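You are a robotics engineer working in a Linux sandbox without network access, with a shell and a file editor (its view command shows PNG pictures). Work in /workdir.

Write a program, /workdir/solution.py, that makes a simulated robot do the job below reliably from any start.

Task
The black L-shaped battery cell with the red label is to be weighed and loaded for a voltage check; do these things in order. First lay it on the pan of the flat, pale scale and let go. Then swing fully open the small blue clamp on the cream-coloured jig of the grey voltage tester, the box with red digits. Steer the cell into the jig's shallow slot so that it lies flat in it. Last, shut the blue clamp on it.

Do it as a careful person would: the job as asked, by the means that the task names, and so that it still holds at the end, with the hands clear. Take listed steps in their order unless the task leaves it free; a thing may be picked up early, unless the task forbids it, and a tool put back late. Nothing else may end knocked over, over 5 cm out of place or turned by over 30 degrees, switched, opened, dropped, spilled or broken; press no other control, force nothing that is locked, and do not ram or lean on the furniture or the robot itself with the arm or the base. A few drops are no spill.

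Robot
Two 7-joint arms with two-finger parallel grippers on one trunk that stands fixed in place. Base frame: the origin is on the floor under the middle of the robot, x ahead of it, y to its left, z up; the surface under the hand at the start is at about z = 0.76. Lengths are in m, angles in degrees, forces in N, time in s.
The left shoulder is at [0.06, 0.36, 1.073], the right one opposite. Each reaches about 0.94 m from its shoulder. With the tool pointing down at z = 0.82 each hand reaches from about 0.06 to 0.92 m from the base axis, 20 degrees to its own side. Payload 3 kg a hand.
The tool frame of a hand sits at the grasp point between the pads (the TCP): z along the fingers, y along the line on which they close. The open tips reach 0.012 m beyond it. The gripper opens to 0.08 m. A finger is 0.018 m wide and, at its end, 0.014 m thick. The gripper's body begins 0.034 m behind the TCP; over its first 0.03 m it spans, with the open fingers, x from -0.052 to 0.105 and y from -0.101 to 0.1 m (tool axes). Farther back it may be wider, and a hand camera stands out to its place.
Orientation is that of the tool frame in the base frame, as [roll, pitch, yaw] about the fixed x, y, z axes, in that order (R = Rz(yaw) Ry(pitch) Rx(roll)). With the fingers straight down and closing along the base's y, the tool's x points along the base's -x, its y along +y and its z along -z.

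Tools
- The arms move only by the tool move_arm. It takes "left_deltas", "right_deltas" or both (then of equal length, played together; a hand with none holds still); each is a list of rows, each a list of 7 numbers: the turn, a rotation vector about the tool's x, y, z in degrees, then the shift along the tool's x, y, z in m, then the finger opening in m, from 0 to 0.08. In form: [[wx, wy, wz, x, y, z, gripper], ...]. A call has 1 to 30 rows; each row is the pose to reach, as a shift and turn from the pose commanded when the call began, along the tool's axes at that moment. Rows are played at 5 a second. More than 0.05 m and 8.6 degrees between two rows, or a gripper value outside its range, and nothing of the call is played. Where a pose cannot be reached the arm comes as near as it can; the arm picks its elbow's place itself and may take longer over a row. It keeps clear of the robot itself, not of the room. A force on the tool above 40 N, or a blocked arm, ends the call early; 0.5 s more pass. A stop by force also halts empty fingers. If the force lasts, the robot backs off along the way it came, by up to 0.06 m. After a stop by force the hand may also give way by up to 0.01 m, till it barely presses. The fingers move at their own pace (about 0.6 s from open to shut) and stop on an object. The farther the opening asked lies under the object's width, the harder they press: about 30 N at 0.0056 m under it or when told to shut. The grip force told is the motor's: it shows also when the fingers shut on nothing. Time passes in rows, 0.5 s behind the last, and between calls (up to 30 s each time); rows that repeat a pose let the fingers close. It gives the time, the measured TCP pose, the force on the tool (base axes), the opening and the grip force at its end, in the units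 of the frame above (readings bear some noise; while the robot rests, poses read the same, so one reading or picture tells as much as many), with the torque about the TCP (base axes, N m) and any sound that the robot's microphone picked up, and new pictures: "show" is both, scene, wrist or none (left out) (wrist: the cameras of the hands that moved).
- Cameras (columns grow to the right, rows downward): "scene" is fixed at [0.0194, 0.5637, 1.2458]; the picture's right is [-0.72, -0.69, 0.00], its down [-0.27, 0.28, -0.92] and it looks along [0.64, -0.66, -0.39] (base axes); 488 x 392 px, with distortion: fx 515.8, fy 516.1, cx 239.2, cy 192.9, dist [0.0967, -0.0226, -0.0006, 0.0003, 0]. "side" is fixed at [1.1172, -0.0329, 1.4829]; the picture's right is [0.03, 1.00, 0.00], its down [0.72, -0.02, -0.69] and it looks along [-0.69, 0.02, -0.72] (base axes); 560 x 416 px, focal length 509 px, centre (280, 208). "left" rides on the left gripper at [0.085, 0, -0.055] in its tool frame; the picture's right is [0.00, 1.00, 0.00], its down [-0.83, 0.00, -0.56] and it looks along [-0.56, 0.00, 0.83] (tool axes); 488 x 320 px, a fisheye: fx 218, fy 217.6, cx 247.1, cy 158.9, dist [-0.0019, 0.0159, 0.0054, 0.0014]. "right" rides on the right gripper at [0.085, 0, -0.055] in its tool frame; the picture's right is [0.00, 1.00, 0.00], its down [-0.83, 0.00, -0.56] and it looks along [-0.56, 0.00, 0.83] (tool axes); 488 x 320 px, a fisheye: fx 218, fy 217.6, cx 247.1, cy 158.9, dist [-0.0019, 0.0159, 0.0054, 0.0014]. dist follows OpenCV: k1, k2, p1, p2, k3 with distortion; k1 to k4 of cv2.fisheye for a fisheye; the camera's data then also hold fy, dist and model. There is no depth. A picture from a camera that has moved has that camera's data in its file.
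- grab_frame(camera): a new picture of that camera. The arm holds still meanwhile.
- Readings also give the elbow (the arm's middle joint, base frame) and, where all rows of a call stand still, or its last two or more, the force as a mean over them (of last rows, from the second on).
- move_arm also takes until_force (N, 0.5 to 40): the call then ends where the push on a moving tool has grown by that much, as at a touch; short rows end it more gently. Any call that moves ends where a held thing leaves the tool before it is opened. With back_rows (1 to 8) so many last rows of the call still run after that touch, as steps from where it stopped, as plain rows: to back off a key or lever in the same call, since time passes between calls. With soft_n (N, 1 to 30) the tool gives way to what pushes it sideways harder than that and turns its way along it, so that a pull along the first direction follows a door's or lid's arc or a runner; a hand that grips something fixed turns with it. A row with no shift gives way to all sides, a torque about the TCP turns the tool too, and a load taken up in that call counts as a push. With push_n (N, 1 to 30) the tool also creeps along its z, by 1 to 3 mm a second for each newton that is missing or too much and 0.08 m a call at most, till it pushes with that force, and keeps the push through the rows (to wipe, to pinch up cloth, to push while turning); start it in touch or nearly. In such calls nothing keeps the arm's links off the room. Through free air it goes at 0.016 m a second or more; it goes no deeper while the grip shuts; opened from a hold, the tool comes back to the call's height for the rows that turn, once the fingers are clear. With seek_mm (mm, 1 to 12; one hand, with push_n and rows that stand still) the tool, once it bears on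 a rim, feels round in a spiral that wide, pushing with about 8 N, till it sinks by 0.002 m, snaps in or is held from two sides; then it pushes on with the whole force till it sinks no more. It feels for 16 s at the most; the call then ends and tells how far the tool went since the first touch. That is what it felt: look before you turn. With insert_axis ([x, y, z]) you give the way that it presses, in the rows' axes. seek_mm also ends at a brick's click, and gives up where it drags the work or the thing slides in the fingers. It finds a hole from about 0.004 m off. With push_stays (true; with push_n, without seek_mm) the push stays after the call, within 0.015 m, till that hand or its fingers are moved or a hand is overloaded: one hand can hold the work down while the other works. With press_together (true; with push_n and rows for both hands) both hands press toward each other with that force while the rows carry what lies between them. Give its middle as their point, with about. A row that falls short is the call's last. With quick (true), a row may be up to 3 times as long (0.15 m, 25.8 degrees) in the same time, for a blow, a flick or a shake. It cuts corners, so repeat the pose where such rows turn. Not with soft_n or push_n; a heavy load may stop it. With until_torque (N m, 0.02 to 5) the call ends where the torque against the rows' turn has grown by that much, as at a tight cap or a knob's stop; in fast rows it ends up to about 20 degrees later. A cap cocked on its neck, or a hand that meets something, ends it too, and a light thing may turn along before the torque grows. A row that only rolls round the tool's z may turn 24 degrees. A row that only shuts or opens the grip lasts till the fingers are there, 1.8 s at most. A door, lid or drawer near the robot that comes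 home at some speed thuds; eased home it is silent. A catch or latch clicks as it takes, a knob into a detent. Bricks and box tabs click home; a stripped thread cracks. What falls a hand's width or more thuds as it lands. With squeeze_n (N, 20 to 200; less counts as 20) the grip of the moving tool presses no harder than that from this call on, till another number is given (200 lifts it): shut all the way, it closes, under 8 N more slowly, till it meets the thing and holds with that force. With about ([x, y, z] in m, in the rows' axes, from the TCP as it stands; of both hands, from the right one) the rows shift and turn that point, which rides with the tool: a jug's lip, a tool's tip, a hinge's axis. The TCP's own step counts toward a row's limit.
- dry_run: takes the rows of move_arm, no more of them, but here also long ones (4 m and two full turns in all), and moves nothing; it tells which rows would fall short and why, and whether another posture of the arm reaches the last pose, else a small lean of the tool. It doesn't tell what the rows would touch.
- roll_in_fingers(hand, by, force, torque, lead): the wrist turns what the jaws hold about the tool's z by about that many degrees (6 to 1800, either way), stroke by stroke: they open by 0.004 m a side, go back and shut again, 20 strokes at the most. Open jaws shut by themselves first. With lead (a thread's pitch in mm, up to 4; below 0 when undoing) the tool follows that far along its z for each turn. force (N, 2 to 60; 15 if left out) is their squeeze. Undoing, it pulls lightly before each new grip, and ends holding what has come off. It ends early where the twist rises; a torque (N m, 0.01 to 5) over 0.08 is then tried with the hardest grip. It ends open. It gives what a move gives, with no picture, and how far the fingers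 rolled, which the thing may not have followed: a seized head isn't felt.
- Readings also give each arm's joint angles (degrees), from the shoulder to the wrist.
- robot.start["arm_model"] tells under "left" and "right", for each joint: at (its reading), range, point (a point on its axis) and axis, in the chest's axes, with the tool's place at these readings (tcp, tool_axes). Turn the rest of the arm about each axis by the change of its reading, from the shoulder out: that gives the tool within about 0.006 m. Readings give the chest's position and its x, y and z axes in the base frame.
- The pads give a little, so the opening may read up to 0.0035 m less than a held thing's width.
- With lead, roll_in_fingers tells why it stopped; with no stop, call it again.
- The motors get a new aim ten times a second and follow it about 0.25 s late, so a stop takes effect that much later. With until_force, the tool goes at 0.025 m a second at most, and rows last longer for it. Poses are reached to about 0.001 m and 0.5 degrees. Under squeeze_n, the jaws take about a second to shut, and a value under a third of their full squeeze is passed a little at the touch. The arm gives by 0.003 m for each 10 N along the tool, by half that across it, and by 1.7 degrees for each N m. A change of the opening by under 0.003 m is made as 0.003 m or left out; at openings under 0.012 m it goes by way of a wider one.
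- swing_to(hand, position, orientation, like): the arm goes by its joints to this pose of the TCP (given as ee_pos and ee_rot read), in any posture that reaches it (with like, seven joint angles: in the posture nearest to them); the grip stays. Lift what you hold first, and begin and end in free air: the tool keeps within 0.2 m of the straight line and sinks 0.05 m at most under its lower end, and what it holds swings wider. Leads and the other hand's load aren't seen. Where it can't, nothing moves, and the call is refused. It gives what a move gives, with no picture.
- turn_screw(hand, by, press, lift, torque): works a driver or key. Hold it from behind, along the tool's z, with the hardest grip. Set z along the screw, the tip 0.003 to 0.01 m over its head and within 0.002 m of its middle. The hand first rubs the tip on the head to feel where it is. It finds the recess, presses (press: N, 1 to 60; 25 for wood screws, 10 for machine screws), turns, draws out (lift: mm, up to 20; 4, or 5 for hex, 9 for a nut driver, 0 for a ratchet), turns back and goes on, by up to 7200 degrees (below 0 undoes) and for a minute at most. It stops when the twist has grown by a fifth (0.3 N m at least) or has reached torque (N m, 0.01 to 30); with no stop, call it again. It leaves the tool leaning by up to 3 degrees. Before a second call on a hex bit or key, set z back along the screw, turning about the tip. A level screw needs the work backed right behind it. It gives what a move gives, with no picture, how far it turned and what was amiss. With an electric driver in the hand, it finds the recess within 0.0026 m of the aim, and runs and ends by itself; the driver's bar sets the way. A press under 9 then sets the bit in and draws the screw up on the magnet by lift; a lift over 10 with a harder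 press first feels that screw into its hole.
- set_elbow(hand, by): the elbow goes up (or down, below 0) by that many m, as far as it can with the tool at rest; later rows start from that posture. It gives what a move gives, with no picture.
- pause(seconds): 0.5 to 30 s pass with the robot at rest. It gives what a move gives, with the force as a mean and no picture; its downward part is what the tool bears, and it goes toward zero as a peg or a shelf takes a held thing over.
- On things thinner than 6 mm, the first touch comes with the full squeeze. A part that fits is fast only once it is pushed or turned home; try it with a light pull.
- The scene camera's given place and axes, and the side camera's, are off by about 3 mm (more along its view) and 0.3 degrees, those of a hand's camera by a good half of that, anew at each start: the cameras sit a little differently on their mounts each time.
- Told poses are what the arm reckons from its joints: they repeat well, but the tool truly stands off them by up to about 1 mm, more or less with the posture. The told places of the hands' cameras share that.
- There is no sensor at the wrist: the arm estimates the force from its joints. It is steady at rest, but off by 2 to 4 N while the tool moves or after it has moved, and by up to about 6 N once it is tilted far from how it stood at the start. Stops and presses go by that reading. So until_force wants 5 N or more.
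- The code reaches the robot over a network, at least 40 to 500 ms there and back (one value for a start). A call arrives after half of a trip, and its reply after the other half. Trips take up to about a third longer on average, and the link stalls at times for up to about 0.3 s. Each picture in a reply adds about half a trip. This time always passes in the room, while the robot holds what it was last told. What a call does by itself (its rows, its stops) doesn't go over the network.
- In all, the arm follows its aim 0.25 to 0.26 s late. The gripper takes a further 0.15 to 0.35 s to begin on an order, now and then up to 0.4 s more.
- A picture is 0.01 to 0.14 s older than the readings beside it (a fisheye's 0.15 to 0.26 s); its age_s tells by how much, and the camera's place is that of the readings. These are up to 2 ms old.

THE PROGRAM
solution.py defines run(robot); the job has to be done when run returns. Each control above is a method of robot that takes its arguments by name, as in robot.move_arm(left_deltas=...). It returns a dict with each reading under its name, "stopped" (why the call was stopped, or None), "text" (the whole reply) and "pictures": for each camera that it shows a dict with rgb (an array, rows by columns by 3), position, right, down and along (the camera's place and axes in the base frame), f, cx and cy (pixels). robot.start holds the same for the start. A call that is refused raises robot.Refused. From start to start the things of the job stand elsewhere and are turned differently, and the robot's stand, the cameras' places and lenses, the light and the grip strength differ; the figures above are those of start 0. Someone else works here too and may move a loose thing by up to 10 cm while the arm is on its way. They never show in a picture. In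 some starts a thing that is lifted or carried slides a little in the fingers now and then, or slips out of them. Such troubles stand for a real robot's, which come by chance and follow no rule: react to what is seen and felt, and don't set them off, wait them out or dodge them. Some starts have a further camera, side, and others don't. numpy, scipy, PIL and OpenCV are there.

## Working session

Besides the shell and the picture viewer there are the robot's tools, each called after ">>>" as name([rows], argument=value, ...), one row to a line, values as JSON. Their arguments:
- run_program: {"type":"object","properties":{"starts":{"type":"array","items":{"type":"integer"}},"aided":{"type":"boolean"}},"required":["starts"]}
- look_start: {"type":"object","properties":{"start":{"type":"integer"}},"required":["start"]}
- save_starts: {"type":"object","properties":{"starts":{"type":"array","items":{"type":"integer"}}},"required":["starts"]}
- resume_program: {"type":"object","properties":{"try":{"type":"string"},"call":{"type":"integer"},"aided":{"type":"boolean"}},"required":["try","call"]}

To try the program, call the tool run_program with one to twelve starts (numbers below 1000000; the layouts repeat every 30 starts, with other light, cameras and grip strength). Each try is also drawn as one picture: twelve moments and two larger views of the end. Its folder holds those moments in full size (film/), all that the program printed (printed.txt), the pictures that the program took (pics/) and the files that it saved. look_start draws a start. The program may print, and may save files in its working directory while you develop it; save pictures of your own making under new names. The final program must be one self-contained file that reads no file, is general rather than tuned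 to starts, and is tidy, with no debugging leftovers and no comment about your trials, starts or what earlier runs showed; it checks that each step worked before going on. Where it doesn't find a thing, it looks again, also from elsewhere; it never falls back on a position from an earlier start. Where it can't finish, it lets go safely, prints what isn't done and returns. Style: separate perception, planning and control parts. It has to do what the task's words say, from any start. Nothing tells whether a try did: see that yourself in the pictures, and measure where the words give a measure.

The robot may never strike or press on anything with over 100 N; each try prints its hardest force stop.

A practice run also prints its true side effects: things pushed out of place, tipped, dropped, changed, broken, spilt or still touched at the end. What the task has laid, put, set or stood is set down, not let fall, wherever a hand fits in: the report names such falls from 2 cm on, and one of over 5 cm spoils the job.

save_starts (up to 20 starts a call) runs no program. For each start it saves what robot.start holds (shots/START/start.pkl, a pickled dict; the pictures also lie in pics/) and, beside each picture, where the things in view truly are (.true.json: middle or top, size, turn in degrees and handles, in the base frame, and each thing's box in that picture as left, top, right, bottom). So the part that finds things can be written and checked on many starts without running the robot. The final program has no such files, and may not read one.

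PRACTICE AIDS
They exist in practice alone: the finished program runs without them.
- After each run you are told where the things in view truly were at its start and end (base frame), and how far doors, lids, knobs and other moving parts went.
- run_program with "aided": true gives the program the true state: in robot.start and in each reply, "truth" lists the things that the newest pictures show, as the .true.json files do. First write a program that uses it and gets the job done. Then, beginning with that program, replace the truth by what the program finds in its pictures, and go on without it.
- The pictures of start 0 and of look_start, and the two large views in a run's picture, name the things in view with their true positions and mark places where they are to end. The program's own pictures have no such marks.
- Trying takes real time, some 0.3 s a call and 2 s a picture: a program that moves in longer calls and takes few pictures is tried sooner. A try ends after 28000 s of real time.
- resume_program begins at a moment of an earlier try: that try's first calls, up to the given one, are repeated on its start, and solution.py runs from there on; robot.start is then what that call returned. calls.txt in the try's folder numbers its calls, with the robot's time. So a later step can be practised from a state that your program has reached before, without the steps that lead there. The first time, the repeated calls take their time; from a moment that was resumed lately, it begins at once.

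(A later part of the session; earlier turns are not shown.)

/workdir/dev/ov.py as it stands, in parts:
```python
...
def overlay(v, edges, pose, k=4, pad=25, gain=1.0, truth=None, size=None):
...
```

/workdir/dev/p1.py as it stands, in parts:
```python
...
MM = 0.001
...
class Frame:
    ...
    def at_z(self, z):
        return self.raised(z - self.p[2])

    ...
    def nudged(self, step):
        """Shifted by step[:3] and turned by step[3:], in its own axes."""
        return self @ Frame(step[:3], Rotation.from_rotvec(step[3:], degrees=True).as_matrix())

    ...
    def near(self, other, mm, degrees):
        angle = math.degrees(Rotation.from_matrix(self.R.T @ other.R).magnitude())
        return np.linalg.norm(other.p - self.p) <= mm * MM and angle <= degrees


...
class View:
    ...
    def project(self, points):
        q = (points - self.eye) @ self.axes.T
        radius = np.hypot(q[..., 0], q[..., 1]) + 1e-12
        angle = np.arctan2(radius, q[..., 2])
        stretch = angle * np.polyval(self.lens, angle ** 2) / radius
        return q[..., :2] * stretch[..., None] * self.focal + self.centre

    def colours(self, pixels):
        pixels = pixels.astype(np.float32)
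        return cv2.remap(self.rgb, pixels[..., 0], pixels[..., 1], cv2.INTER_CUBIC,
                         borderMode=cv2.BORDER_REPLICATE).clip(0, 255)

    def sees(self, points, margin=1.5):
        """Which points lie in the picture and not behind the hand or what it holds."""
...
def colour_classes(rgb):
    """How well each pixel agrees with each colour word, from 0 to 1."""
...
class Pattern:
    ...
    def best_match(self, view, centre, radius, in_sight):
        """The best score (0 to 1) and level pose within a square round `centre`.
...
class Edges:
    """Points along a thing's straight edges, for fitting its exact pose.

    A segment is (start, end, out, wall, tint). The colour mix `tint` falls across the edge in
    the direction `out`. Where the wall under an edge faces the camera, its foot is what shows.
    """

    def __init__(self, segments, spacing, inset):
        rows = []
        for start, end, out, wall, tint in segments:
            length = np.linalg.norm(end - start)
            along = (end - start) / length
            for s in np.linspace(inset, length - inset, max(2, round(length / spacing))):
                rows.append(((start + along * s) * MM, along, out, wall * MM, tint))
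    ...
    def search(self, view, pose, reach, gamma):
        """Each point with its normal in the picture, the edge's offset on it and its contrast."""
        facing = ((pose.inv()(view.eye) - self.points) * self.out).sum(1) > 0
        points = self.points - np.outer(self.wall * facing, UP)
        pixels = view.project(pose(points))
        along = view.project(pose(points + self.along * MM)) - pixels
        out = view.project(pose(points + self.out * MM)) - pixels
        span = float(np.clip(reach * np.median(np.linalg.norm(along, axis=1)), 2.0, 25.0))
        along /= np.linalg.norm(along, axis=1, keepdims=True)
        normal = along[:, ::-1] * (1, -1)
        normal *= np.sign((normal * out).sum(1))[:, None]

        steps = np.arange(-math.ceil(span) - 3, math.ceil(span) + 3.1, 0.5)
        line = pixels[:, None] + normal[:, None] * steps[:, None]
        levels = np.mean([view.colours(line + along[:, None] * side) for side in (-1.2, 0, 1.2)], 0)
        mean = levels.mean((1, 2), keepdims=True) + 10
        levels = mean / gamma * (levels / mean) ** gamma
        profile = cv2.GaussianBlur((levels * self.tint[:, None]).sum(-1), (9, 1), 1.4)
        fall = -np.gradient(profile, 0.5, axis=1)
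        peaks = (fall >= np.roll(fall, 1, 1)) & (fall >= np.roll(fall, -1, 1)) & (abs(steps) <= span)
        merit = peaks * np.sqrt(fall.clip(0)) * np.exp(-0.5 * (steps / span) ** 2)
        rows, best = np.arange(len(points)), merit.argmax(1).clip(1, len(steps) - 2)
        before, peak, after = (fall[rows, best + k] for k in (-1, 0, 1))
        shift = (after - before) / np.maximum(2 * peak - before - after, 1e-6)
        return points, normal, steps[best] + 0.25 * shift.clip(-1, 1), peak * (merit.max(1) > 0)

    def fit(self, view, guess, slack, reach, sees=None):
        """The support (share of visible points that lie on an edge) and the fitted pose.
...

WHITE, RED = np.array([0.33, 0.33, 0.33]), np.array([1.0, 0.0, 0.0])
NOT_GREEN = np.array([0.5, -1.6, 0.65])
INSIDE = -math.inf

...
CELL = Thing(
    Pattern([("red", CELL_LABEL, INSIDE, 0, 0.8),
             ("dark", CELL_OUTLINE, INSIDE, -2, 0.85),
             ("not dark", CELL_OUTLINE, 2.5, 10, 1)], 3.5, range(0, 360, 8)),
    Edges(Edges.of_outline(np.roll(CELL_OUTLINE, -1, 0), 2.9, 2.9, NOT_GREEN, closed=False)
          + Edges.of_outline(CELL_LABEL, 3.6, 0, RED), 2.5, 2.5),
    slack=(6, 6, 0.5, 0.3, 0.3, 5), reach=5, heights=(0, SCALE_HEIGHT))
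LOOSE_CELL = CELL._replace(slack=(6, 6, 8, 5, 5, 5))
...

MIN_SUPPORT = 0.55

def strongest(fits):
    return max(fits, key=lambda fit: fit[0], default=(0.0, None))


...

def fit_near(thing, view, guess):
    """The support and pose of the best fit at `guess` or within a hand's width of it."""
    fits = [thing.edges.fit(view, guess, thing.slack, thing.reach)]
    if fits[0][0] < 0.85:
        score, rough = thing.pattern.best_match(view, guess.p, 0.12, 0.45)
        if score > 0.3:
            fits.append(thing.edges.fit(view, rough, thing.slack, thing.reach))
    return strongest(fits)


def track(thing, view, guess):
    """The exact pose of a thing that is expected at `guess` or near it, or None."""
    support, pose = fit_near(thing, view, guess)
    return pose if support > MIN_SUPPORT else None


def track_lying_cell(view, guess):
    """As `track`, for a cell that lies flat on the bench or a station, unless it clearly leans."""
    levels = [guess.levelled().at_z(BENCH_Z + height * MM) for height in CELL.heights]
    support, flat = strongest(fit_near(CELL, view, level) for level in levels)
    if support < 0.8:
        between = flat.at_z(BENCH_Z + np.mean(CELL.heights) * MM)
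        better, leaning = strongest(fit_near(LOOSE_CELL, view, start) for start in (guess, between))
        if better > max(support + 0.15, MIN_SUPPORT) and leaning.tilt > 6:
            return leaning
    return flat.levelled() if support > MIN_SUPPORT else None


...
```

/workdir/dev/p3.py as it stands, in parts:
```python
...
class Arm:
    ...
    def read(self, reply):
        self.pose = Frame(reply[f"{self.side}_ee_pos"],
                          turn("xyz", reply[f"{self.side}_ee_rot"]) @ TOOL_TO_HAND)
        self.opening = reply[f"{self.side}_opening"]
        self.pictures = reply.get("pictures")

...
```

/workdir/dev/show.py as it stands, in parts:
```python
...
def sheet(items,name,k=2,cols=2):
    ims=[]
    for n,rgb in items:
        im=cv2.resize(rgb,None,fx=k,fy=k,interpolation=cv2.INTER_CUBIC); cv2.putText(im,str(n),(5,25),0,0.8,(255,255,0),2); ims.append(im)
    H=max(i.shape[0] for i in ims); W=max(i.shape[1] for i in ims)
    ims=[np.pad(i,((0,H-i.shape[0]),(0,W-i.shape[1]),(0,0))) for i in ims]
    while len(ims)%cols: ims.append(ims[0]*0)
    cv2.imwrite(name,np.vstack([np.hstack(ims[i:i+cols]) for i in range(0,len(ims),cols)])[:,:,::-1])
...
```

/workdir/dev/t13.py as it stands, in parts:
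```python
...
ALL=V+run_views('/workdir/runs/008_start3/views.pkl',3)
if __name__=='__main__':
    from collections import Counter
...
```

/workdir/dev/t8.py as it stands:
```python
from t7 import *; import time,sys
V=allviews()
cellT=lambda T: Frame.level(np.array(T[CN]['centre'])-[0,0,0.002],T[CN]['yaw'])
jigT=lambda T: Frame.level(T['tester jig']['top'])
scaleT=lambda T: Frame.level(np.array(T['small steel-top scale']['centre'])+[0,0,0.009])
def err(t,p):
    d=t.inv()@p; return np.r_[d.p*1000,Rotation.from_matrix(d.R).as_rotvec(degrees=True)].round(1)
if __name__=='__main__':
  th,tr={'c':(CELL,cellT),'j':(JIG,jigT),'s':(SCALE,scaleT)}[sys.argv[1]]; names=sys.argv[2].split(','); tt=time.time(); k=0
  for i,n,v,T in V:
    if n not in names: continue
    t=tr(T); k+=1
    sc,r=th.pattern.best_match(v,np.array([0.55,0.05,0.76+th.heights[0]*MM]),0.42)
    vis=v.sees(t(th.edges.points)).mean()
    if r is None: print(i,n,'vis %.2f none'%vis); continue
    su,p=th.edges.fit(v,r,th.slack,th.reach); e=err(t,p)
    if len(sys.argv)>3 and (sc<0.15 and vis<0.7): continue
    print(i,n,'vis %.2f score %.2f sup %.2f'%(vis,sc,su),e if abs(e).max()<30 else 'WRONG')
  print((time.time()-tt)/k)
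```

View /workdir/v/a.png

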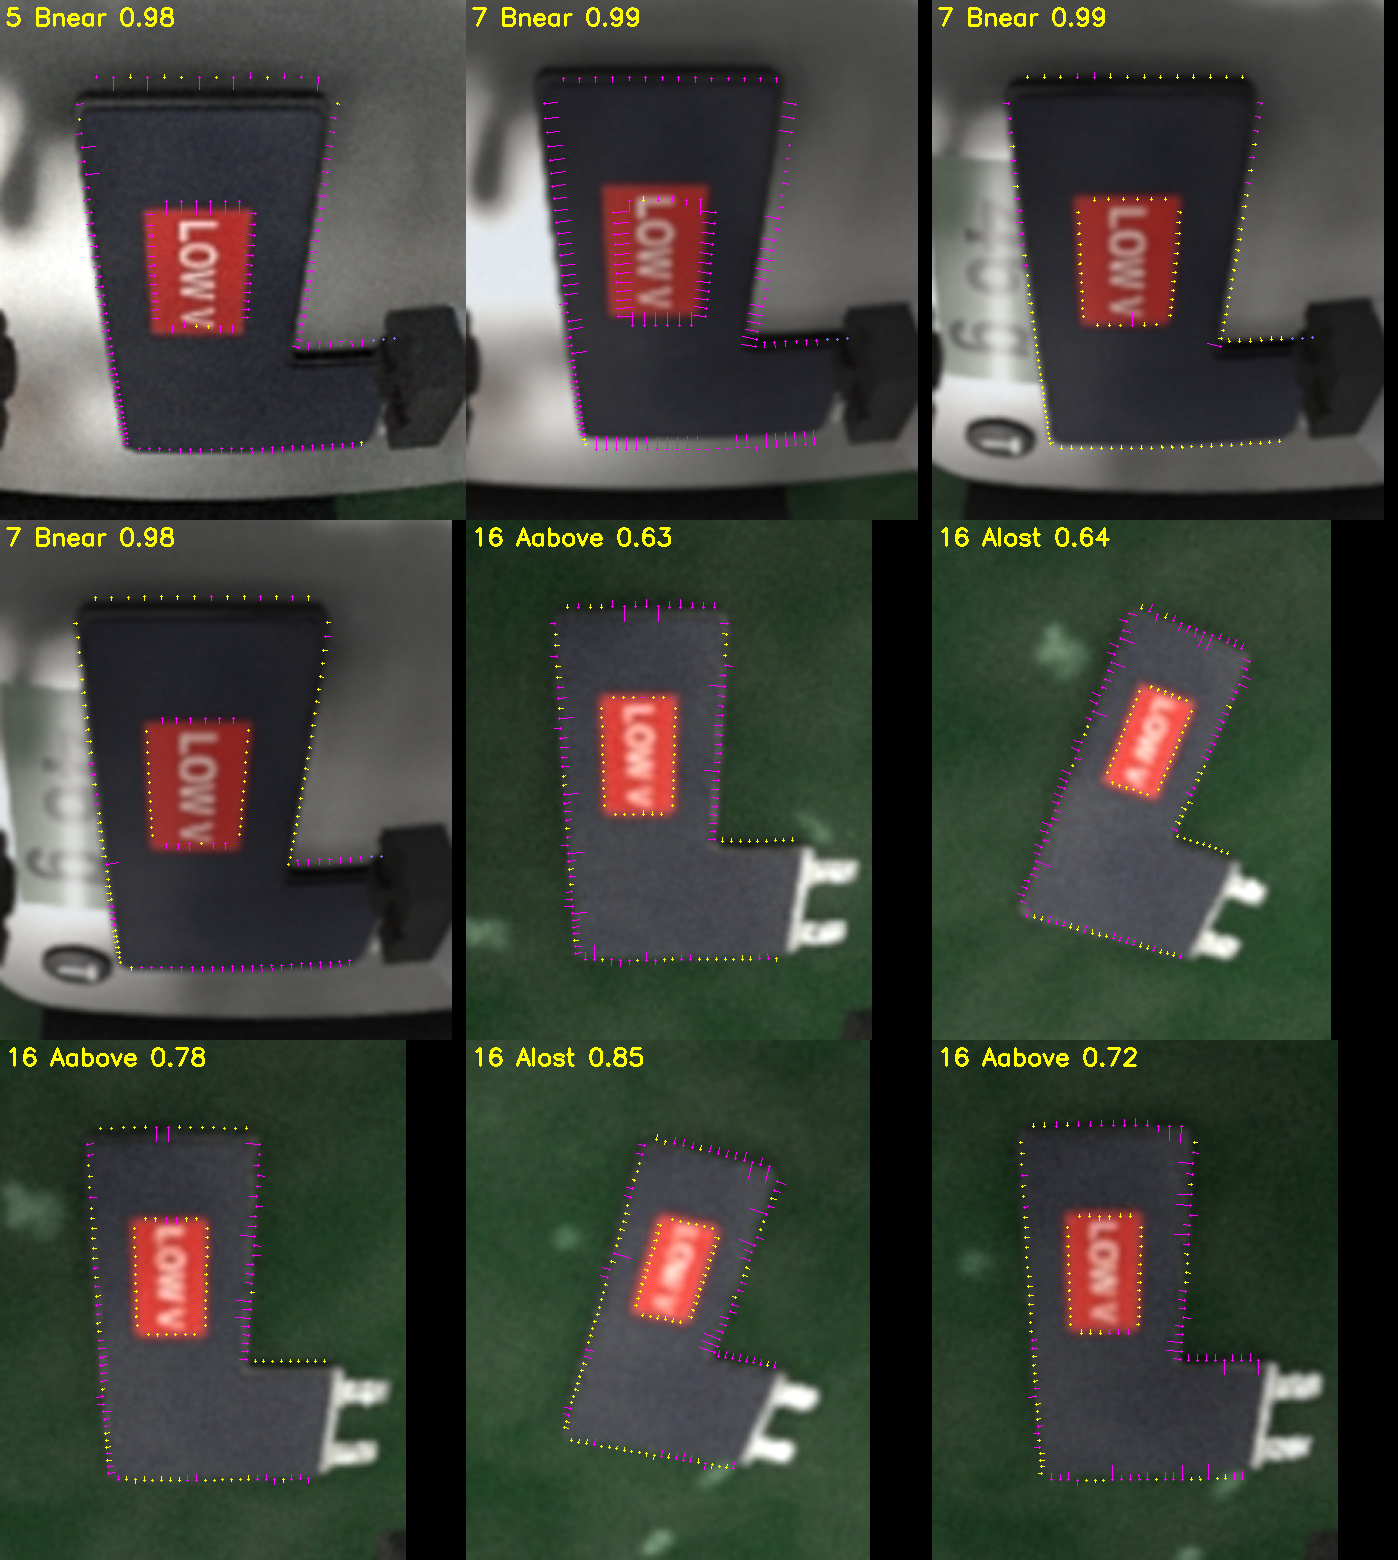

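```bash
cd /workdir/dev; cat > t16.py <<'EOF'
from t13 import *
E=CELL.edges; body=(E.wall>0)
sel=[(i,n,v,T) for i,n,v,T in ALL if n in('Aabove',) ][:20:4]
W,H=240,190; im=np.full((4*H,len(sel)*W,3),255,np.uint8)
for c,(i,n,v,T) in enumerate(sel):
    t=cellT(T).at_z(0.76); su,t=E.fit(v,t,(6,6,.1,.1,.1,5),3)
    pts,normal,off,con=E.search(v,t,0.8,2.2); px=v.project(t(pts)); vis=v.sees(t(pts))
    steps=np.arange(-7,7.1,0.5)
    for r,out in enumerate([(0,-1),(0,1),(-1,0),(1,0)]):
        m=body&vis&(E.out[:,:2]@out>0.9)
        prof=v.colours(px[m][:,None]+normal[m][:,None]*steps[:,None]).mean(0)
        X=c*W+W/2+steps*16; Y=lambda y:r*H+H-5-y*1.8
        for y,col in zip([prof[:,0],prof[:,1],prof[:,2],prof@NOT_GREEN+90],[(0,0,255),(0,160,0),(255,0,0),(0,0,0)]):
            cv2.polylines(im,[np.c_[X,Y(y)].astype(np.int32)],False,col,1,cv2.LINE_AA)
        for x,col in ((0,(150,150,150)),(np.median(off[m]),(255,0,255))): cv2.line(im,(int(c*W+W/2+x*16),r*H+15),(int(c*W+W/2+x*16),r*H+H),col)
        cv2.putText(im,f'{i} {out} foot {int(pts[m][:,2].mean()<1e-3)} s{su:.2f}',(c*W+3,r*H+12),0,0.45,(0,0,0))
cv2.imwrite('../v/b.png',im)
EOF
python3 t16.py
```

```text
(no output)
```

View /workdir/v/b.png

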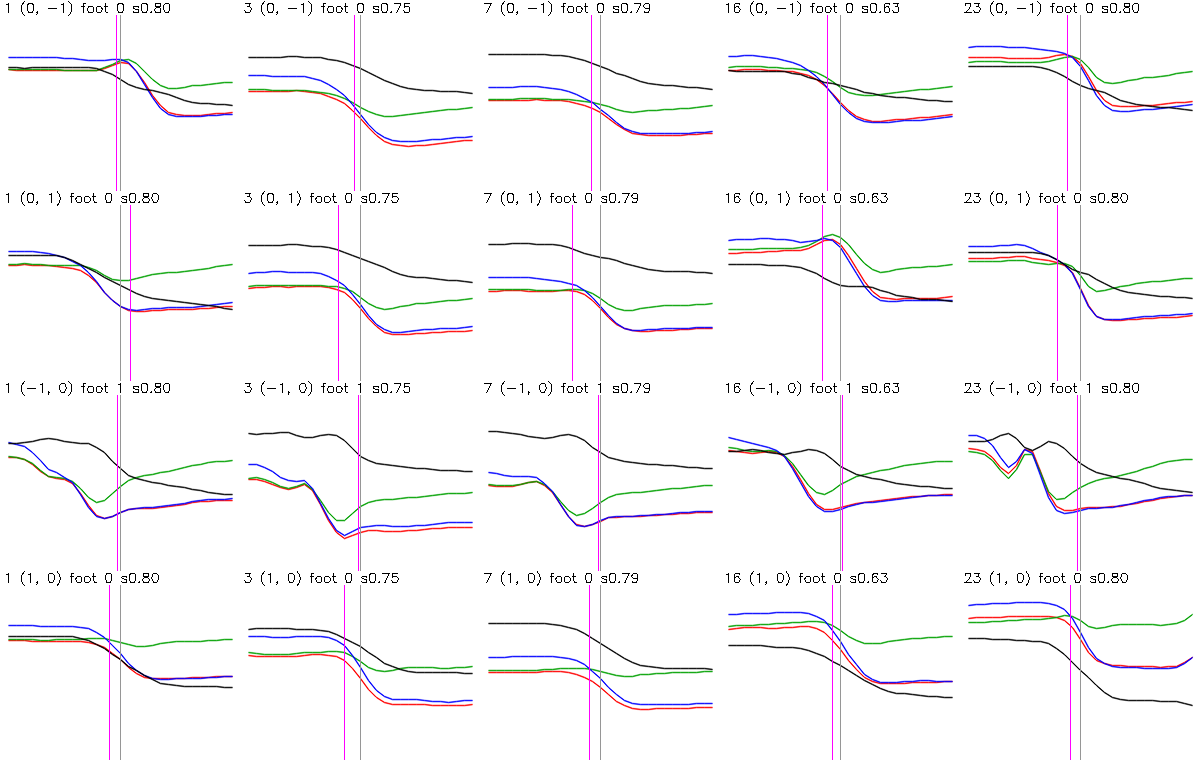

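```bash
cd /workdir/dev; cp p1.py p1_old.py; python3 - <<'EOF'
s=open('p1.py').read()
old=s[s.index("        mean = levels.mean((1, 2)"):s.index("        peaks = (fall")]
new='''        against_mat = (colour_classes(levels[:, -6:].mean(1))["mat"] > 0.5) & ~facing
        mean = levels.mean((1, 2), keepdims=True) + 10
        levels = mean / gamma * (levels / mean) ** gamma
        profiles = ((levels * self.tint[:, None]).sum(-1), levels[..., 2] * against_mat[:, None])
        fall = np.max([-np.gradient(cv2.GaussianBlur(profile, (9, 1), 1.4), 0.5, axis=1)
                       for profile in profiles], 0)
'''
s=s.replace(old,new)
s=s.replace('''    the direction `out`. Where the wall under an edge faces the camera, its foot is what shows.
''','''    the direction `out`, and against the mat blue does too. Where the wall under an edge faces
    the camera, its foot is what shows.
''')
open('p1.py','w').write(s)
EOF
cat > t13b.py <<'EOF'
from t13 import *
rng=np.random.default_rng(0); groups={}
for i,n,v,T in ALL:
    if CN not in T or 'centre' not in T[CN] or (i,n)==(9,'Anear'): continue
    t=cellT(T); vis=v.sees(t(CELL.edges.points)).mean()
    if vis<0.5: continue
    if abs(t.p[2]-0.76)<0.0015: surf='mat'; t=t.at_z(0.76)
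    elif abs(t.p[2]-0.778)<0.0015 and v.opening>0.04: surf='pan' if t.p[1]>0.05 else 'slot'; t=t.at_z(0.778)
    elif v.opening<0.04: surf='held'
    else: continue
    h=(v.hand.p[2]-t.p[2])*1000
    key=(surf,'far' if h>150 else 'mid' if h>60 else 'near' if h>20 else 'grip')
    if surf=='held': key=('held',n if n[0]!='c' else 'x')
    for name,th in dict(free=LOOSE_CELL,flat=CELL).items():
        if (surf=='held' and name=='flat') or (surf in('pan','slot') and name=='free'): continue
        g=t.nudged(np.r_[rng.normal(0,1.5,2)*MM,0,0,0,rng.normal(0,1.5)])
        su,p=CELL.edges.fit(v,g,th.slack,5)
        groups.setdefault(key+(name,),[]).append(np.r_[err(t,p),su])
np.set_printoptions(precision=1)
for k in sorted(groups):
    a=np.array(groups[k])
    if len(a)>3: print(*k,len(a),'mean',a.mean(0)[:6],'std',a.std(0)[:6],'max',abs(a).max(0)[:6], 'sup %.2f min %.2f'%(a[:,6].mean(),a[:,6].min()))
EOF
python3 t13b.py
```

```text
held Afront free 10 mean [ 0.7  0.  -1.  -0.5  0.3 -0.1] std [1.7 0.7 0.5 0.3 0.3 0.2] max [4.1 1.4 2.  1.  1.  0.5] sup 0.84 min 0.79
held Alifted free 12 mean [ 0.3  0.4 -0.8 -0.2  0.1  0.2] std [1.2 0.6 0.4 0.7 0.3 0.4] max [3.4 1.3 1.6 1.8 0.9 1.1] sup 0.95 min 0.77
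held Aover free 10 mean [ 0.2 -0.1 -0.6 -0.   0.3  0.1] std [1.3 0.7 0.5 0.2 0.4 0.1] max [3.9 1.1 1.7 0.4 1.1 0.2] sup 0.72 min 0.65
held Bfront free 10 mean [-0.  -0.1 -0.8  0.   0.   0.3] std [0.7 0.8 0.3 0.4 0.2 0.5] max [1.7 1.3 1.3 0.8 0.3 1.1] sup 0.98 min 0.95
held Blifted free 12 mean [ 0.2 -0.3 -0.   0.4 -0.1  0.2] std [1.3 0.7 0.7 0.7 0.8 0.3] max [2.7 1.4 1.3 1.5 1.4 0.8] sup 0.69 min 0.62
held Bover free 10 mean [ 0.6  0.1  0.3 -0.1 -1.1 -0.6] std [0.9 1.7 1.  1.1 1.7 2.1] max [1.8 3.9 1.7 2.2 3.9 5. ] sup 0.81 min 0.46
held hover free 10 mean [-0.7 -0.2 -0.5 -0.1  0.2  0.1] std [1.8 0.7 0.6 0.4 0.9 0.3] max [4.3 1.2 1.3 0.8 1.8 0.5] sup 0.93 min 0.72
held seated free 10 mean [ 0.3 -0.1  0.1 -0.1 -1.  -0.2] std [1.6 0.8 1.  0.6 1.2 1. ] max [2.4 1.4 1.5 0.8 4.2 1.6] sup 0.88 min 0.81
held x free 14 mean [-1.3 -0.6  1.1 -0.5  0.3 -0.3] std [1.8 0.9 0.9 0.8 1.2 1.1] max [4.6 2.2 2.8 2.9 4.1 4.2] sup 0.89 min 0.49
mat far flat 61 mean [ 0.3  0.3 -0.   0.   0.  -0.1] std [2.1 2.2 0.1 0.  0.1 0.8] max [6.5 7.3 0.3 0.1 0.2 3.1] sup 0.91 min 0.75
mat far free 61 mean [ 0.   0.2  0.2 -0.3  0.6 -0.2] std [2.8 2.5 4.3 1.8 1.5 1. ] max [ 6.4  6.9 11.5  4.7  4.3  4.1] sup 0.91 min 0.72
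mat mid flat 40 mean [-0.6 -0.1 -0.3  0.1  0.1  0.4] std [0.8 1.6 0.3 0.1 0.1 0.4] max [1.9 8.7 0.7 0.2 0.3 1.2] sup 0.95 min 0.54
mat mid free 40 mean [-0.4 -0.1 -0.8  0.3  0.1  0.3] std [1.1 1.1 2.  0.7 0.9 0.4] max [3.5 3.6 7.9 2.6 4.1 1. ] sup 0.96 min 0.84
mat near flat 34 mean [ 0.1  0.2 -0.5 -0.   0.   0.2] std [0.6 0.4 0.4 0.1 0.1 0.3] max [1.3 1.1 0.9 0.2 0.2 0.6] sup 0.97 min 0.82
mat near free 34 mean [ 0.5  0.1 -0.6 -0.3 -0.3  0.1] std [1.2 0.6 1.  0.4 0.6 0.3] max [5.9 2.3 4.1 0.9 1.8 0.7] sup 0.97 min 0.82
pan mid flat 26 mean [-0.7 -0.6 -0.2 -0.   0.3  0. ] std [0.8 0.9 0.2 0.  0.1 0.2] max [2.1 2.1 0.8 0.1 0.4 0.6] sup 0.99 min 0.96
pan near flat 13 mean [-0.2 -0.3 -0.1 -0.   0.2  0.1] std [1.  0.8 0.7 0.1 0.1 0.2] max [2.1 1.5 1.3 0.1 0.4 0.4] sup 0.99 min 0.98
slot mid flat 29 mean [ 0.1 -0.8  0.5 -0.1 -0.2 -0.2] std [1.1 0.7 0.3 0.1 0.2 0.5] max [2.6 2.  1.2 0.2 0.5 1.5] sup 0.86 min 0.71
```

```bash
cd /workdir/dev; cat > t14.py <<'EOF'
from t13 import *; from ov import overlay; from show import sheet
items=[]; rng=np.random.default_rng(1); cnt={}
for i,n,v,T in ALL:
    if CN not in T or 'centre' not in T[CN] or (i,n)==(9,'Anear'): continue
    t=cellT(T); vis=v.sees(t(CELL.edges.points)).mean()
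    if vis<0.5 or v.hand.p[2]-t.p[2]>0.15: continue
    th=LOOSE_CELL if v.opening<0.04 else CELL
    if th is CELL: t=t.at_z(0.76 if t.p[2]<0.77 else 0.778)
    for rep in range(3):
        g=t.nudged(np.r_[rng.normal(0,1.5,2)*MM,0,0,0,rng.normal(0,1.5)])
        su,p=CELL.edges.fit(v,g,th.slack,5)
        if su<0.66:
            print(i,n,round(su,2),err(t,g),err(t,p)); cnt[n]=cnt.get(n,0)+1
            if cnt[n]<3: items.append((f'{i} {n} {su:.2f}',overlay(v,CELL.edges,p,size=480,gain=1.5)))
            break
sheet(items[:8],'../v/a.png',1,4)
EOF
python3 t14.py | cut -c1-330
```

```text
2 Aover 0.64 [ 4.3  1.3  0.   0.   0.  -1.7] [ 2.2  0.1 -0.  -0.  -0.9  0.4]
2 Blifted 0.64 [-0.8 -0.2  0.   0.   0.  -1.8] [-1.6  0.2  1.   1.2 -0.9  0.7]
4 Blifted 0.27 [-0.1 -3.2  0.   0.   0.   0.7] [ 1.6 -2.   0.5  8.2 -1.9  4.4]
4 Bfront 0.49 [-0.6 -2.2  0.   0.   0.   1.2] [-0.4 -2.2  0.1  2.6 -0.   3.7]
5 Blifted 0.65 [-0.2 -3.9  0.   0.   0.  -2.7] [ 0.5 -0.8  0.   1.3 -0.4  0.3]
5 seated 0.58 [ 0.8 -2.4  0.   0.   0.   0.4] [-1.2 -1.4  1.8 -5.2 -1.  -0.1]
7 Aover 0.65 [ 1.2  1.7  0.   0.   0.  -2.7] [ 2.  -0.9 -0.9 -0.9  0.9  0. ]
7 Blifted 0.62 [-1.7  2.6  0.   0.   0.  -1.9] [-1.  -0.8  0.1 -0.4  0.3 -0.1]
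8 seated 0.48 [ 1.4 -4.3  0.   0.   0.   0. ] [ 6.1 -3.3 -3.9  2.5 -6.9  4.4]
9 Blifted 0.28 [-2.2 -3.6  0.   0.   0.   1.3] [ 0.  -3.2  0.3  7.8 -0.3  5.3]
16 Alost 0.66 [-1.5 -2.1  0.   0.   0.  -2.8] [ 0.1 -0.3  0.1 -0.1  0.1  0.5]
16 Alifted 0.46 [ 0.1  4.   0.   0.   0.  -2.8] [ 0.8  3.7 -1.2 -3.4  0.1 -4.3]
16 Alost 0.59 [-0.1  4.8  0.   0.   0.  -1.1] [-1.6  9.2  0.  -0.  -0.   0.1]
16 Aover 0.64 [ 0.3  1.1  0.   0.   0.  -4.1] [-0.1 -0.8  2.   3.5 -1.7  0.4]
16 Bover 0.49 [ 4.3  2.   0.   0.   0.  -1.7] [ 2.9  1.8 -0.1 -2.3 -4.5 -4.4]
18 Aover 0.26 [-1.6 -2.   0.   0.   0.   3.8] [-1.4 -2.4 -0.   2.7  0.3  5.3]
23 Aover 0.65 [ 1.  -0.3  0.   0.   0.   1.7] [ 3.9 -0.2 -0.7 -0.  -0.5 -0. ]
3 c125l 0.46 [ 1.2  4.6  0.   0.   0.  -0. ] [ 5.1  6.8 -2.9 -0.9 -7.3 -2.2]
```

View /workdir/v/a.png

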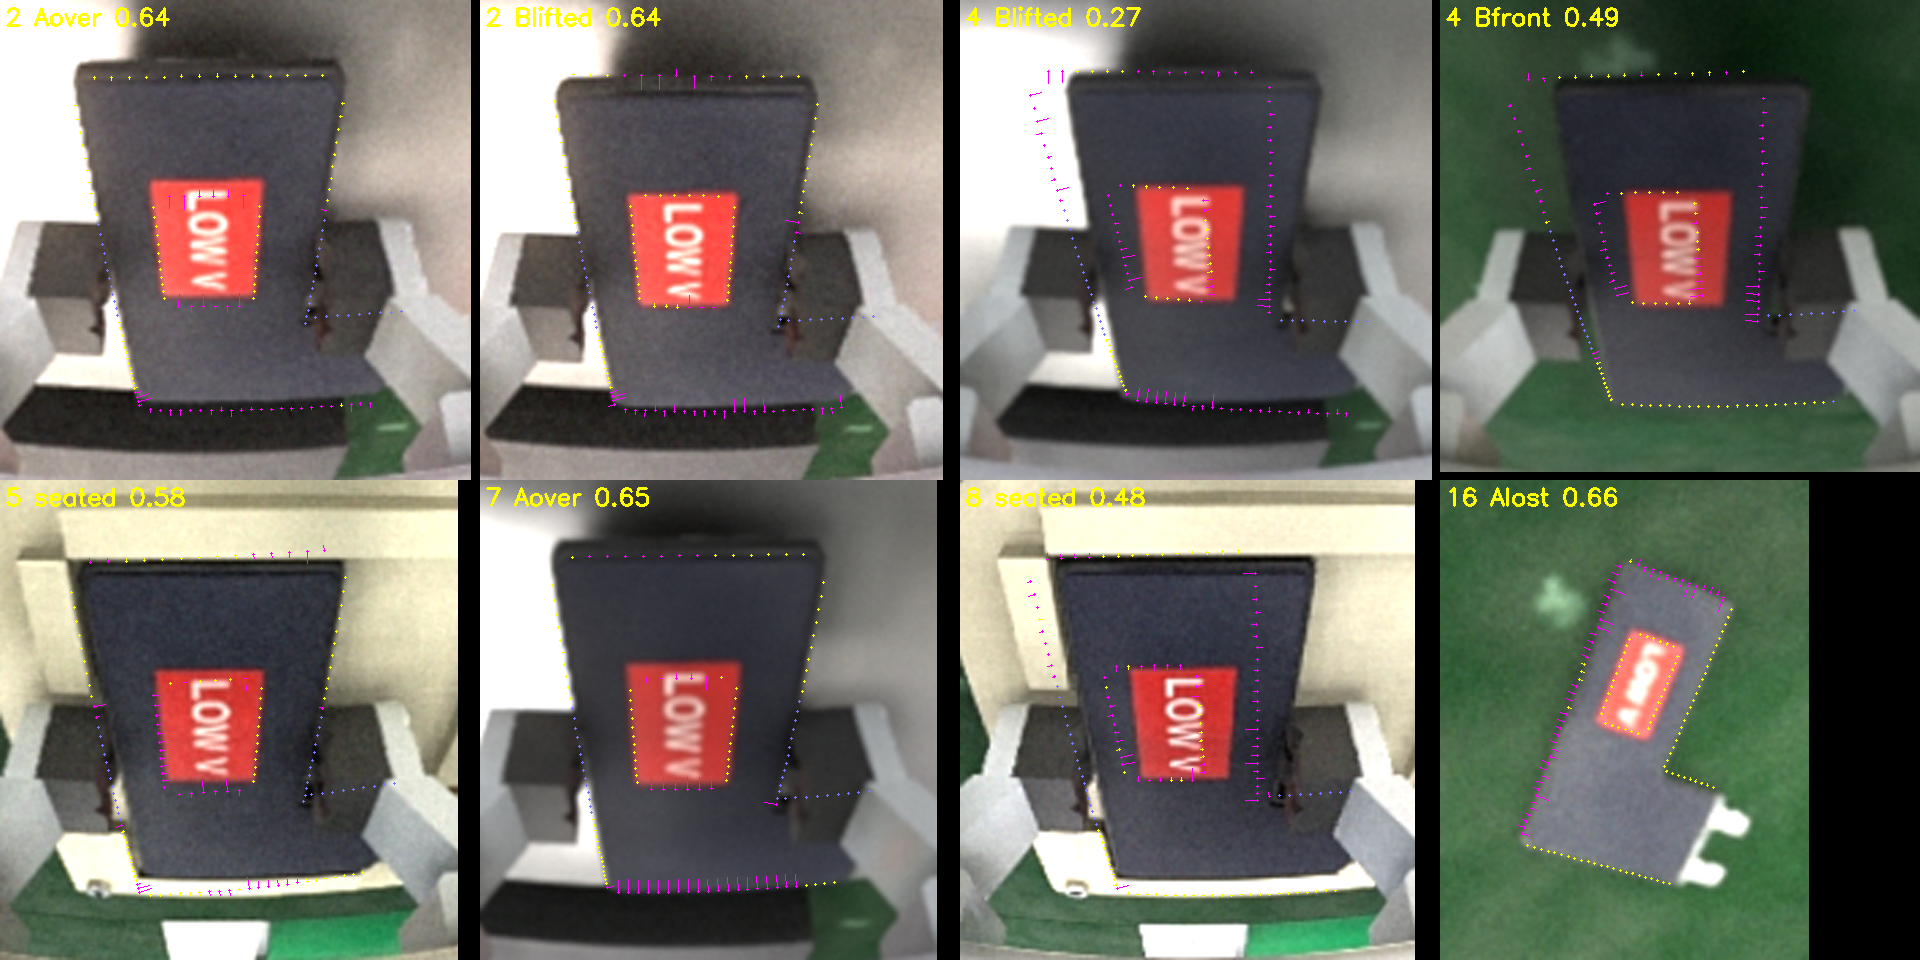

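```bash
cd /workdir/dev; cat > t17.py <<'EOF'
from t13 import *
import importlib,types
src=open('p1.py').read()
def variant(reps):
    s=src
    for a,b in reps:
        assert a in s,a
        s=s.replace(a,b)
    m=types.ModuleType('m'); exec(s,m.__dict__); return m
CASES=[]
for i,n,v,T in ALL:
    if CN not in T or 'centre' not in T[CN] or (i,n)==(9,'Anear') or 'lost' in n: continue
    t=cellT(T); vis=v.sees(t(CELL.edges.points)).mean()
    if vis<0.5 or v.hand.p[2]-t.p[2]>0.15 or n in('done','jup'): continue
    held=v.opening<0.04
    if not held: t=t.at_z(0.76 if t.p[2]<0.77 else 0.778)
    CASES.append((i,n,v,t,held))
def bench(m,label):
    rng=np.random.default_rng(0); R={}
    for i,n,v,t,held in CASES:
        th=m.LOOSE_CELL if held else m.CELL
        s0,p0=th.edges.fit(v,t,th.slack,5); bad=0
        for rep in range(3):
            g=t.nudged(np.r_[rng.normal(0,2.5,2)*MM,0,0,0,rng.normal(0,2.5)])
            su,p=th.edges.fit(v,g,th.slack,5); bad+=not p.near(p0,2,2)
        R.setdefault('held' if held else 'mat' if t.p[2]<0.77 else 'stn',[]).append(np.r_[err(t,p0),s0,bad/3])
    print(label)
    for k,a in R.items():
        a=np.array(a); print('  ',k,len(a),'std',a.std(0)[:6],'sup %.2f p5 %.2f min %.2f bad %.3f'%(a[:,6].mean(),np.percentile(a[:,6],5),a[:,6].min(),a[:,7].mean()))
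if __name__=='__main__':
    lab=lambda k:[("CELL_LABEL, 3.6, 0, RED)",f"CELL_LABEL, 3.6, 0, np.array([1,-{k},-{k}]))")]
    A='(colour_classes(levels[:, -6:].mean(1))["mat"] > 0.5)'
    dark=[(A,'(levels[:, -6:, 2].mean(1) < np.median(levels[:, :len(steps)//2, 2], 1))')]
    for name,reps in [('base',[]),('lab.1',lab(0.1)),('lab.2',lab(0.2)),('lab.15 dark',lab(0.15)+dark),('lab.15 all',lab(0.15)+[(A,'True')])]:
        bench(variant(reps),name)
EOF
python3 t17.py
```

```text
base
   mat 56 std [0.84 0.71 0.34 0.08 0.09 0.33] sup 0.97 p5 0.93 min 0.82 bad 0.071
   held 106 std [0.82 0.75 0.82 0.51 0.83 0.47] sup 0.89 p5 0.68 min 0.62 bad 0.355
   stn 53 std [1.07 0.93 0.53 0.05 0.21 0.33] sup 0.94 p5 0.75 min 0.71 bad 0.088
lab.1
   mat 56 std [0.84 0.71 0.34 0.08 0.09 0.34] sup 0.97 p5 0.92 min 0.83 bad 0.071
   held 106 std [0.82 0.75 0.82 0.51 0.83 0.47] sup 0.89 p5 0.69 min 0.62 bad 0.336
   stn 53 std [1.07 0.93 0.53 0.05 0.21 0.33] sup 0.95 p5 0.75 min 0.72 bad 0.082
lab.2
   mat 56 std [0.84 0.71 0.34 0.08 0.1  0.34] sup 0.97 p5 0.92 min 0.83 bad 0.054
   held 106 std [0.83 0.75 0.8  0.5  0.83 0.45] sup 0.90 p5 0.69 min 0.63 bad 0.311
   stn 53 std [1.07 0.93 0.52 0.05 0.21 0.33] sup 0.95 p5 0.75 min 0.72 bad 0.075
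lab.15 dark
   mat 56 std [0.84 0.71 0.34 0.08 0.1  0.34] sup 0.97 p5 0.93 min 0.83 bad 0.048
   held 106 std [0.82 0.75 0.8  0.41 0.75 0.44] sup 0.95 p5 0.87 min 0.76 bad 0.352
   stn 53 std [1.07 0.93 0.52 0.05 0.21 0.29] sup 0.95 p5 0.75 min 0.72 bad 0.101
lab.15 all
   mat 56 std [0.84 0.71 0.34 0.08 0.1  0.34] sup 0.97 p5 0.93 min 0.83 bad 0.060
   held 106 std [0.82 0.76 0.76 0.4  0.75 0.42] sup 0.95 p5 0.89 min 0.83 bad 0.349
   stn 53 std [1.08 0.93 0.52 0.05 0.21 0.31] sup 0.95 p5 0.76 min 0.72 bad 0.082
```

```bash
cd /workdir/dev; python3 - <<'EOF'
s=open('p1.py').read()
s=s.replace('''        against_mat = (colour_classes(levels[:, -6:].mean(1))["mat"] > 0.5) & ~facing
''','''        rim = (self.wall > 0) & ~facing
''').replace('levels[..., 2] * against_mat[:, None]','levels[..., 2] * rim[:, None]')
s=s.replace('''    the direction `out`, and against the mat blue does too. Where the wall under an edge faces
    the camera, its foot is what shows.
''','''    the direction `out`. Where the wall under an edge faces the camera, its foot is what shows;
    where it doesn't, the rim may also show as a fall in blue.
''')
s=s.replace('''WHITE, RED = np.array([0.33, 0.33, 0.33]), np.array([1.0, 0.0, 0.0])
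NOT_GREEN = np.array([0.5, -1.6, 0.65])
''','''WHITE, RED = (0.33, 0.33, 0.33), (1.0, 0.0, 0.0)
DEEP_RED, NOT_GREEN = (1.0, -0.2, -0.2), (0.5, -1.6, 0.65)
''').replace('CELL_LABEL, 3.6, 0, RED)','CELL_LABEL, 3.6, 0, DEEP_RED)')
old=s[s.index('def fit_near'):s.index('def track(')]
new='''def fit_near(thing, view, guess):
    """The support and pose of the best fit at `guess` or within a hand's width of it."""
    def starts():
        yield guess
        steps = np.diag([4 * MM, 4 * MM, 0, 0, 0, 4])[[0, 1, 5]]
        yield from (guess.nudged(step) for step in np.vstack([steps, -steps]))
        score, rough = thing.pattern.best_match(view, guess.p, 0.12, 0.45)
        if score > 0.2:
            yield from (rough.nudged(step) for step in np.vstack([np.zeros(6), steps, -steps]))

    fits = []
    for start in starts():
        fits.append(thing.edges.fit(view, start, thing.slack, thing.reach))
        if fits[-1][0] > GOOD_SUPPORT:
            break
    return strongest(fits)


'''
s=s.replace(old,new).replace('MIN_SUPPORT = 0.55','MIN_SUPPORT, GOOD_SUPPORT = 0.65, 0.9')
s=s.replace('''    if support < 0.8:
''','''    if support < GOOD_SUPPORT:
''').replace('if better > max(support + 0.15, MIN_SUPPORT) and leaning.tilt > 6:','if better > max(support + 0.15, MIN_SUPPORT + 0.1) and leaning.tilt > 5:')
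open('p1.py','w').write(s)
EOF
cat > t18.py <<'EOF'
from t17 import *
rng=np.random.default_rng(0); R={}; t0=time.time()
for i,n,v,t,held in CASES:
    th=LOOSE_CELL if held else CELL
    s0,p0=th.edges.fit(v,t,th.slack,5)
    for rep in range(2):
        g=t.nudged(np.r_[rng.normal(0,3,2)*MM,0,0,0,rng.normal(0,3)])
        p=track(th,v,g) if held else track_lying_cell(v,g)
        if not p or not p.near(p0,2,2): print(i,n,'s0 %.2f'%s0,err(t,g),p and err(p0,p), p and th.edges.fit(v,p,th.slack,1)[0])
print(len(CASES)*2,time.time()-t0)
EOF
python3 t18.py
```

```text
1 Blifted s0 0.89 [5.4 3.9 0.  0.  0.  1.1] [ 2.3 -0.1 -0.5 -0.   0.7 -0.2] 0.8636363636363636
2 Blifted s0 0.85 [3.1 4.2 0.  0.  0.  3.5] [-2.5  0.1  0.5  0.2 -0.7  0.2] 0.9090909090909091
2 Bover s0 1.00 [ 1.  -1.1  0.   0.   0.  -5.7] [ 0.6  0.5  2.2  0.9 -4.   1. ] 0.9017857142857143
2 hover s0 0.90 [-0.9  0.3  0.   0.   0.  -2.5] [-2.3  0.   0.4  0.2 -0.7  0.1] 1.0
2 hover s0 0.90 [-1.5 -0.   0.   0.   0.  -4.5] [-2.3  0.   0.4  0.2 -0.7  0.1] 1.0
4 loaded s0 0.79 [ 3.3 -1.   0.   0.   0.  -8.9] [-2.9 -0.   0.   0.  -0.  -0.1] 0.9310344827586207
5 Bover s0 0.89 [ -0.8 -11.7   0.    0.    0.    1.4] [ 3.  -0.1 -0.5 -0.2  0.9 -0.2] 0.8636363636363636
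5 hover s0 0.96 [ 1.6  5.3  0.   0.   0.  -1.5] [ 2.9 -0.1 -0.5 -0.2  0.8 -0.2] 0.8738738738738738
5 seated s0 0.83 [-2.1 -1.   0.   0.   0.   4.1] [ 0.4  0.2  1.7  0.2 -2.6  0.4] 0.8545454545454545
5 seated s0 0.83 [ 0.  -2.4  0.   0.   0.   0.4] [ 0.4  0.2  1.7  0.2 -2.6  0.4] 0.8545454545454545
7 hover s0 0.90 [6.8 0.8 0.  0.  0.  2.3] [ 2.   0.  -0.3  0.2  0.7  0.1] 0.7522935779816514
8 Afront s0 0.96 [5.2 0.5 0.  0.  0.  3.7] [ 2.7 -0.1 -0.6 -0.1  0.7 -0.3] 0.9181818181818182
8 Bover s0 0.89 [-0.1  1.1  0.   0.   0.  -3.5] [-0.6 -0.4 -1.8 -1.2  3.3 -0.8] 0.9818181818181818
8 Bover s0 0.89 [-3.   3.9  0.   0.   0.   0.5] [-0.6 -0.4 -1.8 -1.2  3.3 -0.8] 0.9818181818181818
9 Alifted s0 1.00 [2.5 1.6 0.  0.  0.  2.8] [ 3.  -0.1 -0.6  0.1  0.9 -0.3] 0.9090909090909091
9 Afront s0 0.94 [1.3 1.  0.  0.  0.  1.4] [ 3.1 -0.1 -0.7 -0.2  0.8 -0.2] 0.9181818181818182
9 seated s0 0.94 [ 1.7 -3.1  0.   0.   0.   7.4] [ 4.5 -0.2 -0.9 -0.1  1.4 -0.4] 0.8738738738738738
18 Aover s0 0.92 [ 7.5  1.4  0.   0.   0.  -3.1] [ 2.5 -0.1 -0.5 -0.2  0.7 -0.2] 0.8990825688073395
18 seated s0 0.95 [-4.2 -8.   0.   0.   0.  -0.3] [ 0.4  0.1  1.8  0.3 -2.8  0.3] 0.8545454545454545
18 loaded s0 0.77 [-2.3  1.2  0.   0.   0.  -1. ] [-3.6  0.4 -0.8 -0.  -0.  -0.1] 0.8482758620689655
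23 hover s0 1.00 [-9.6 -3.3  0.   0.   0.   2.4] [-5.4  0.2  1.   0.5 -1.6  0.4] 0.875
23 seated s0 0.92 [-1.8 -4.9  0.   0.   0.   5.8] [ 1.4  0.2  0.7  0.3 -3.2  0. ] 0.8392857142857143
3 c119l s0 0.90 [-1.8  2.9  0.   0.   0.  -2.7] [ 2.9 -0.1 -0.6 -0.2  0.9 -0.2] 0.9181818181818182
3 c119l s0 0.90 [ 2.6 -0.1  0.   0.   0.   0.5] [ 2.9 -0.1 -0.6 -0.2  0.9 -0.2] 0.9181818181818182
3 c124l s0 0.98 [ 4.5 -1.4  0.   0.   0.   5. ] [ 2.7 -0.1 -0.5 -0.1  0.9 -0.1] 0.9181818181818182
3 c125l s0 0.99 [ 0.9  0.8  0.   0.   0.  -3.5] [ 0.5  0.3  1.8  0.6 -3.3  0.7] 0.9181818181818182
3 c129l s0 0.95 [-2.   4.7  0.   0.   0.  -0.6] [-4.2 -0.   2.1  0.2 -0.1  0.8] 0.8272727272727273
3 c135l s0 0.99 [3.4 0.7 0.  0.  0.  4.1] [ 2.7 -0.1 -0.5 -0.2  0.9 -0.2] 0.9174311926605505
3 c149l s0 1.00 [ 3.1 -2.3  0.   0.   0.   5. ] [ 2.7 -0.1 -0.5  0.   0.9 -0.2] 0.9272727272727272
3 c151l s0 1.00 [-4.3  1.6  0.   0.   0.  -5.9] [ 2.6 -0.1 -0.6 -0.1  0.9 -0.2] 0.9099099099099099
3 c153l s0 0.99 [-2.8  1.6  0.   0.   0.   4.6] [ 2.6 -0.1 -0.5 -0.2  0.9 -0.2] 0.9181818181818182
430 104.12543487548828
```

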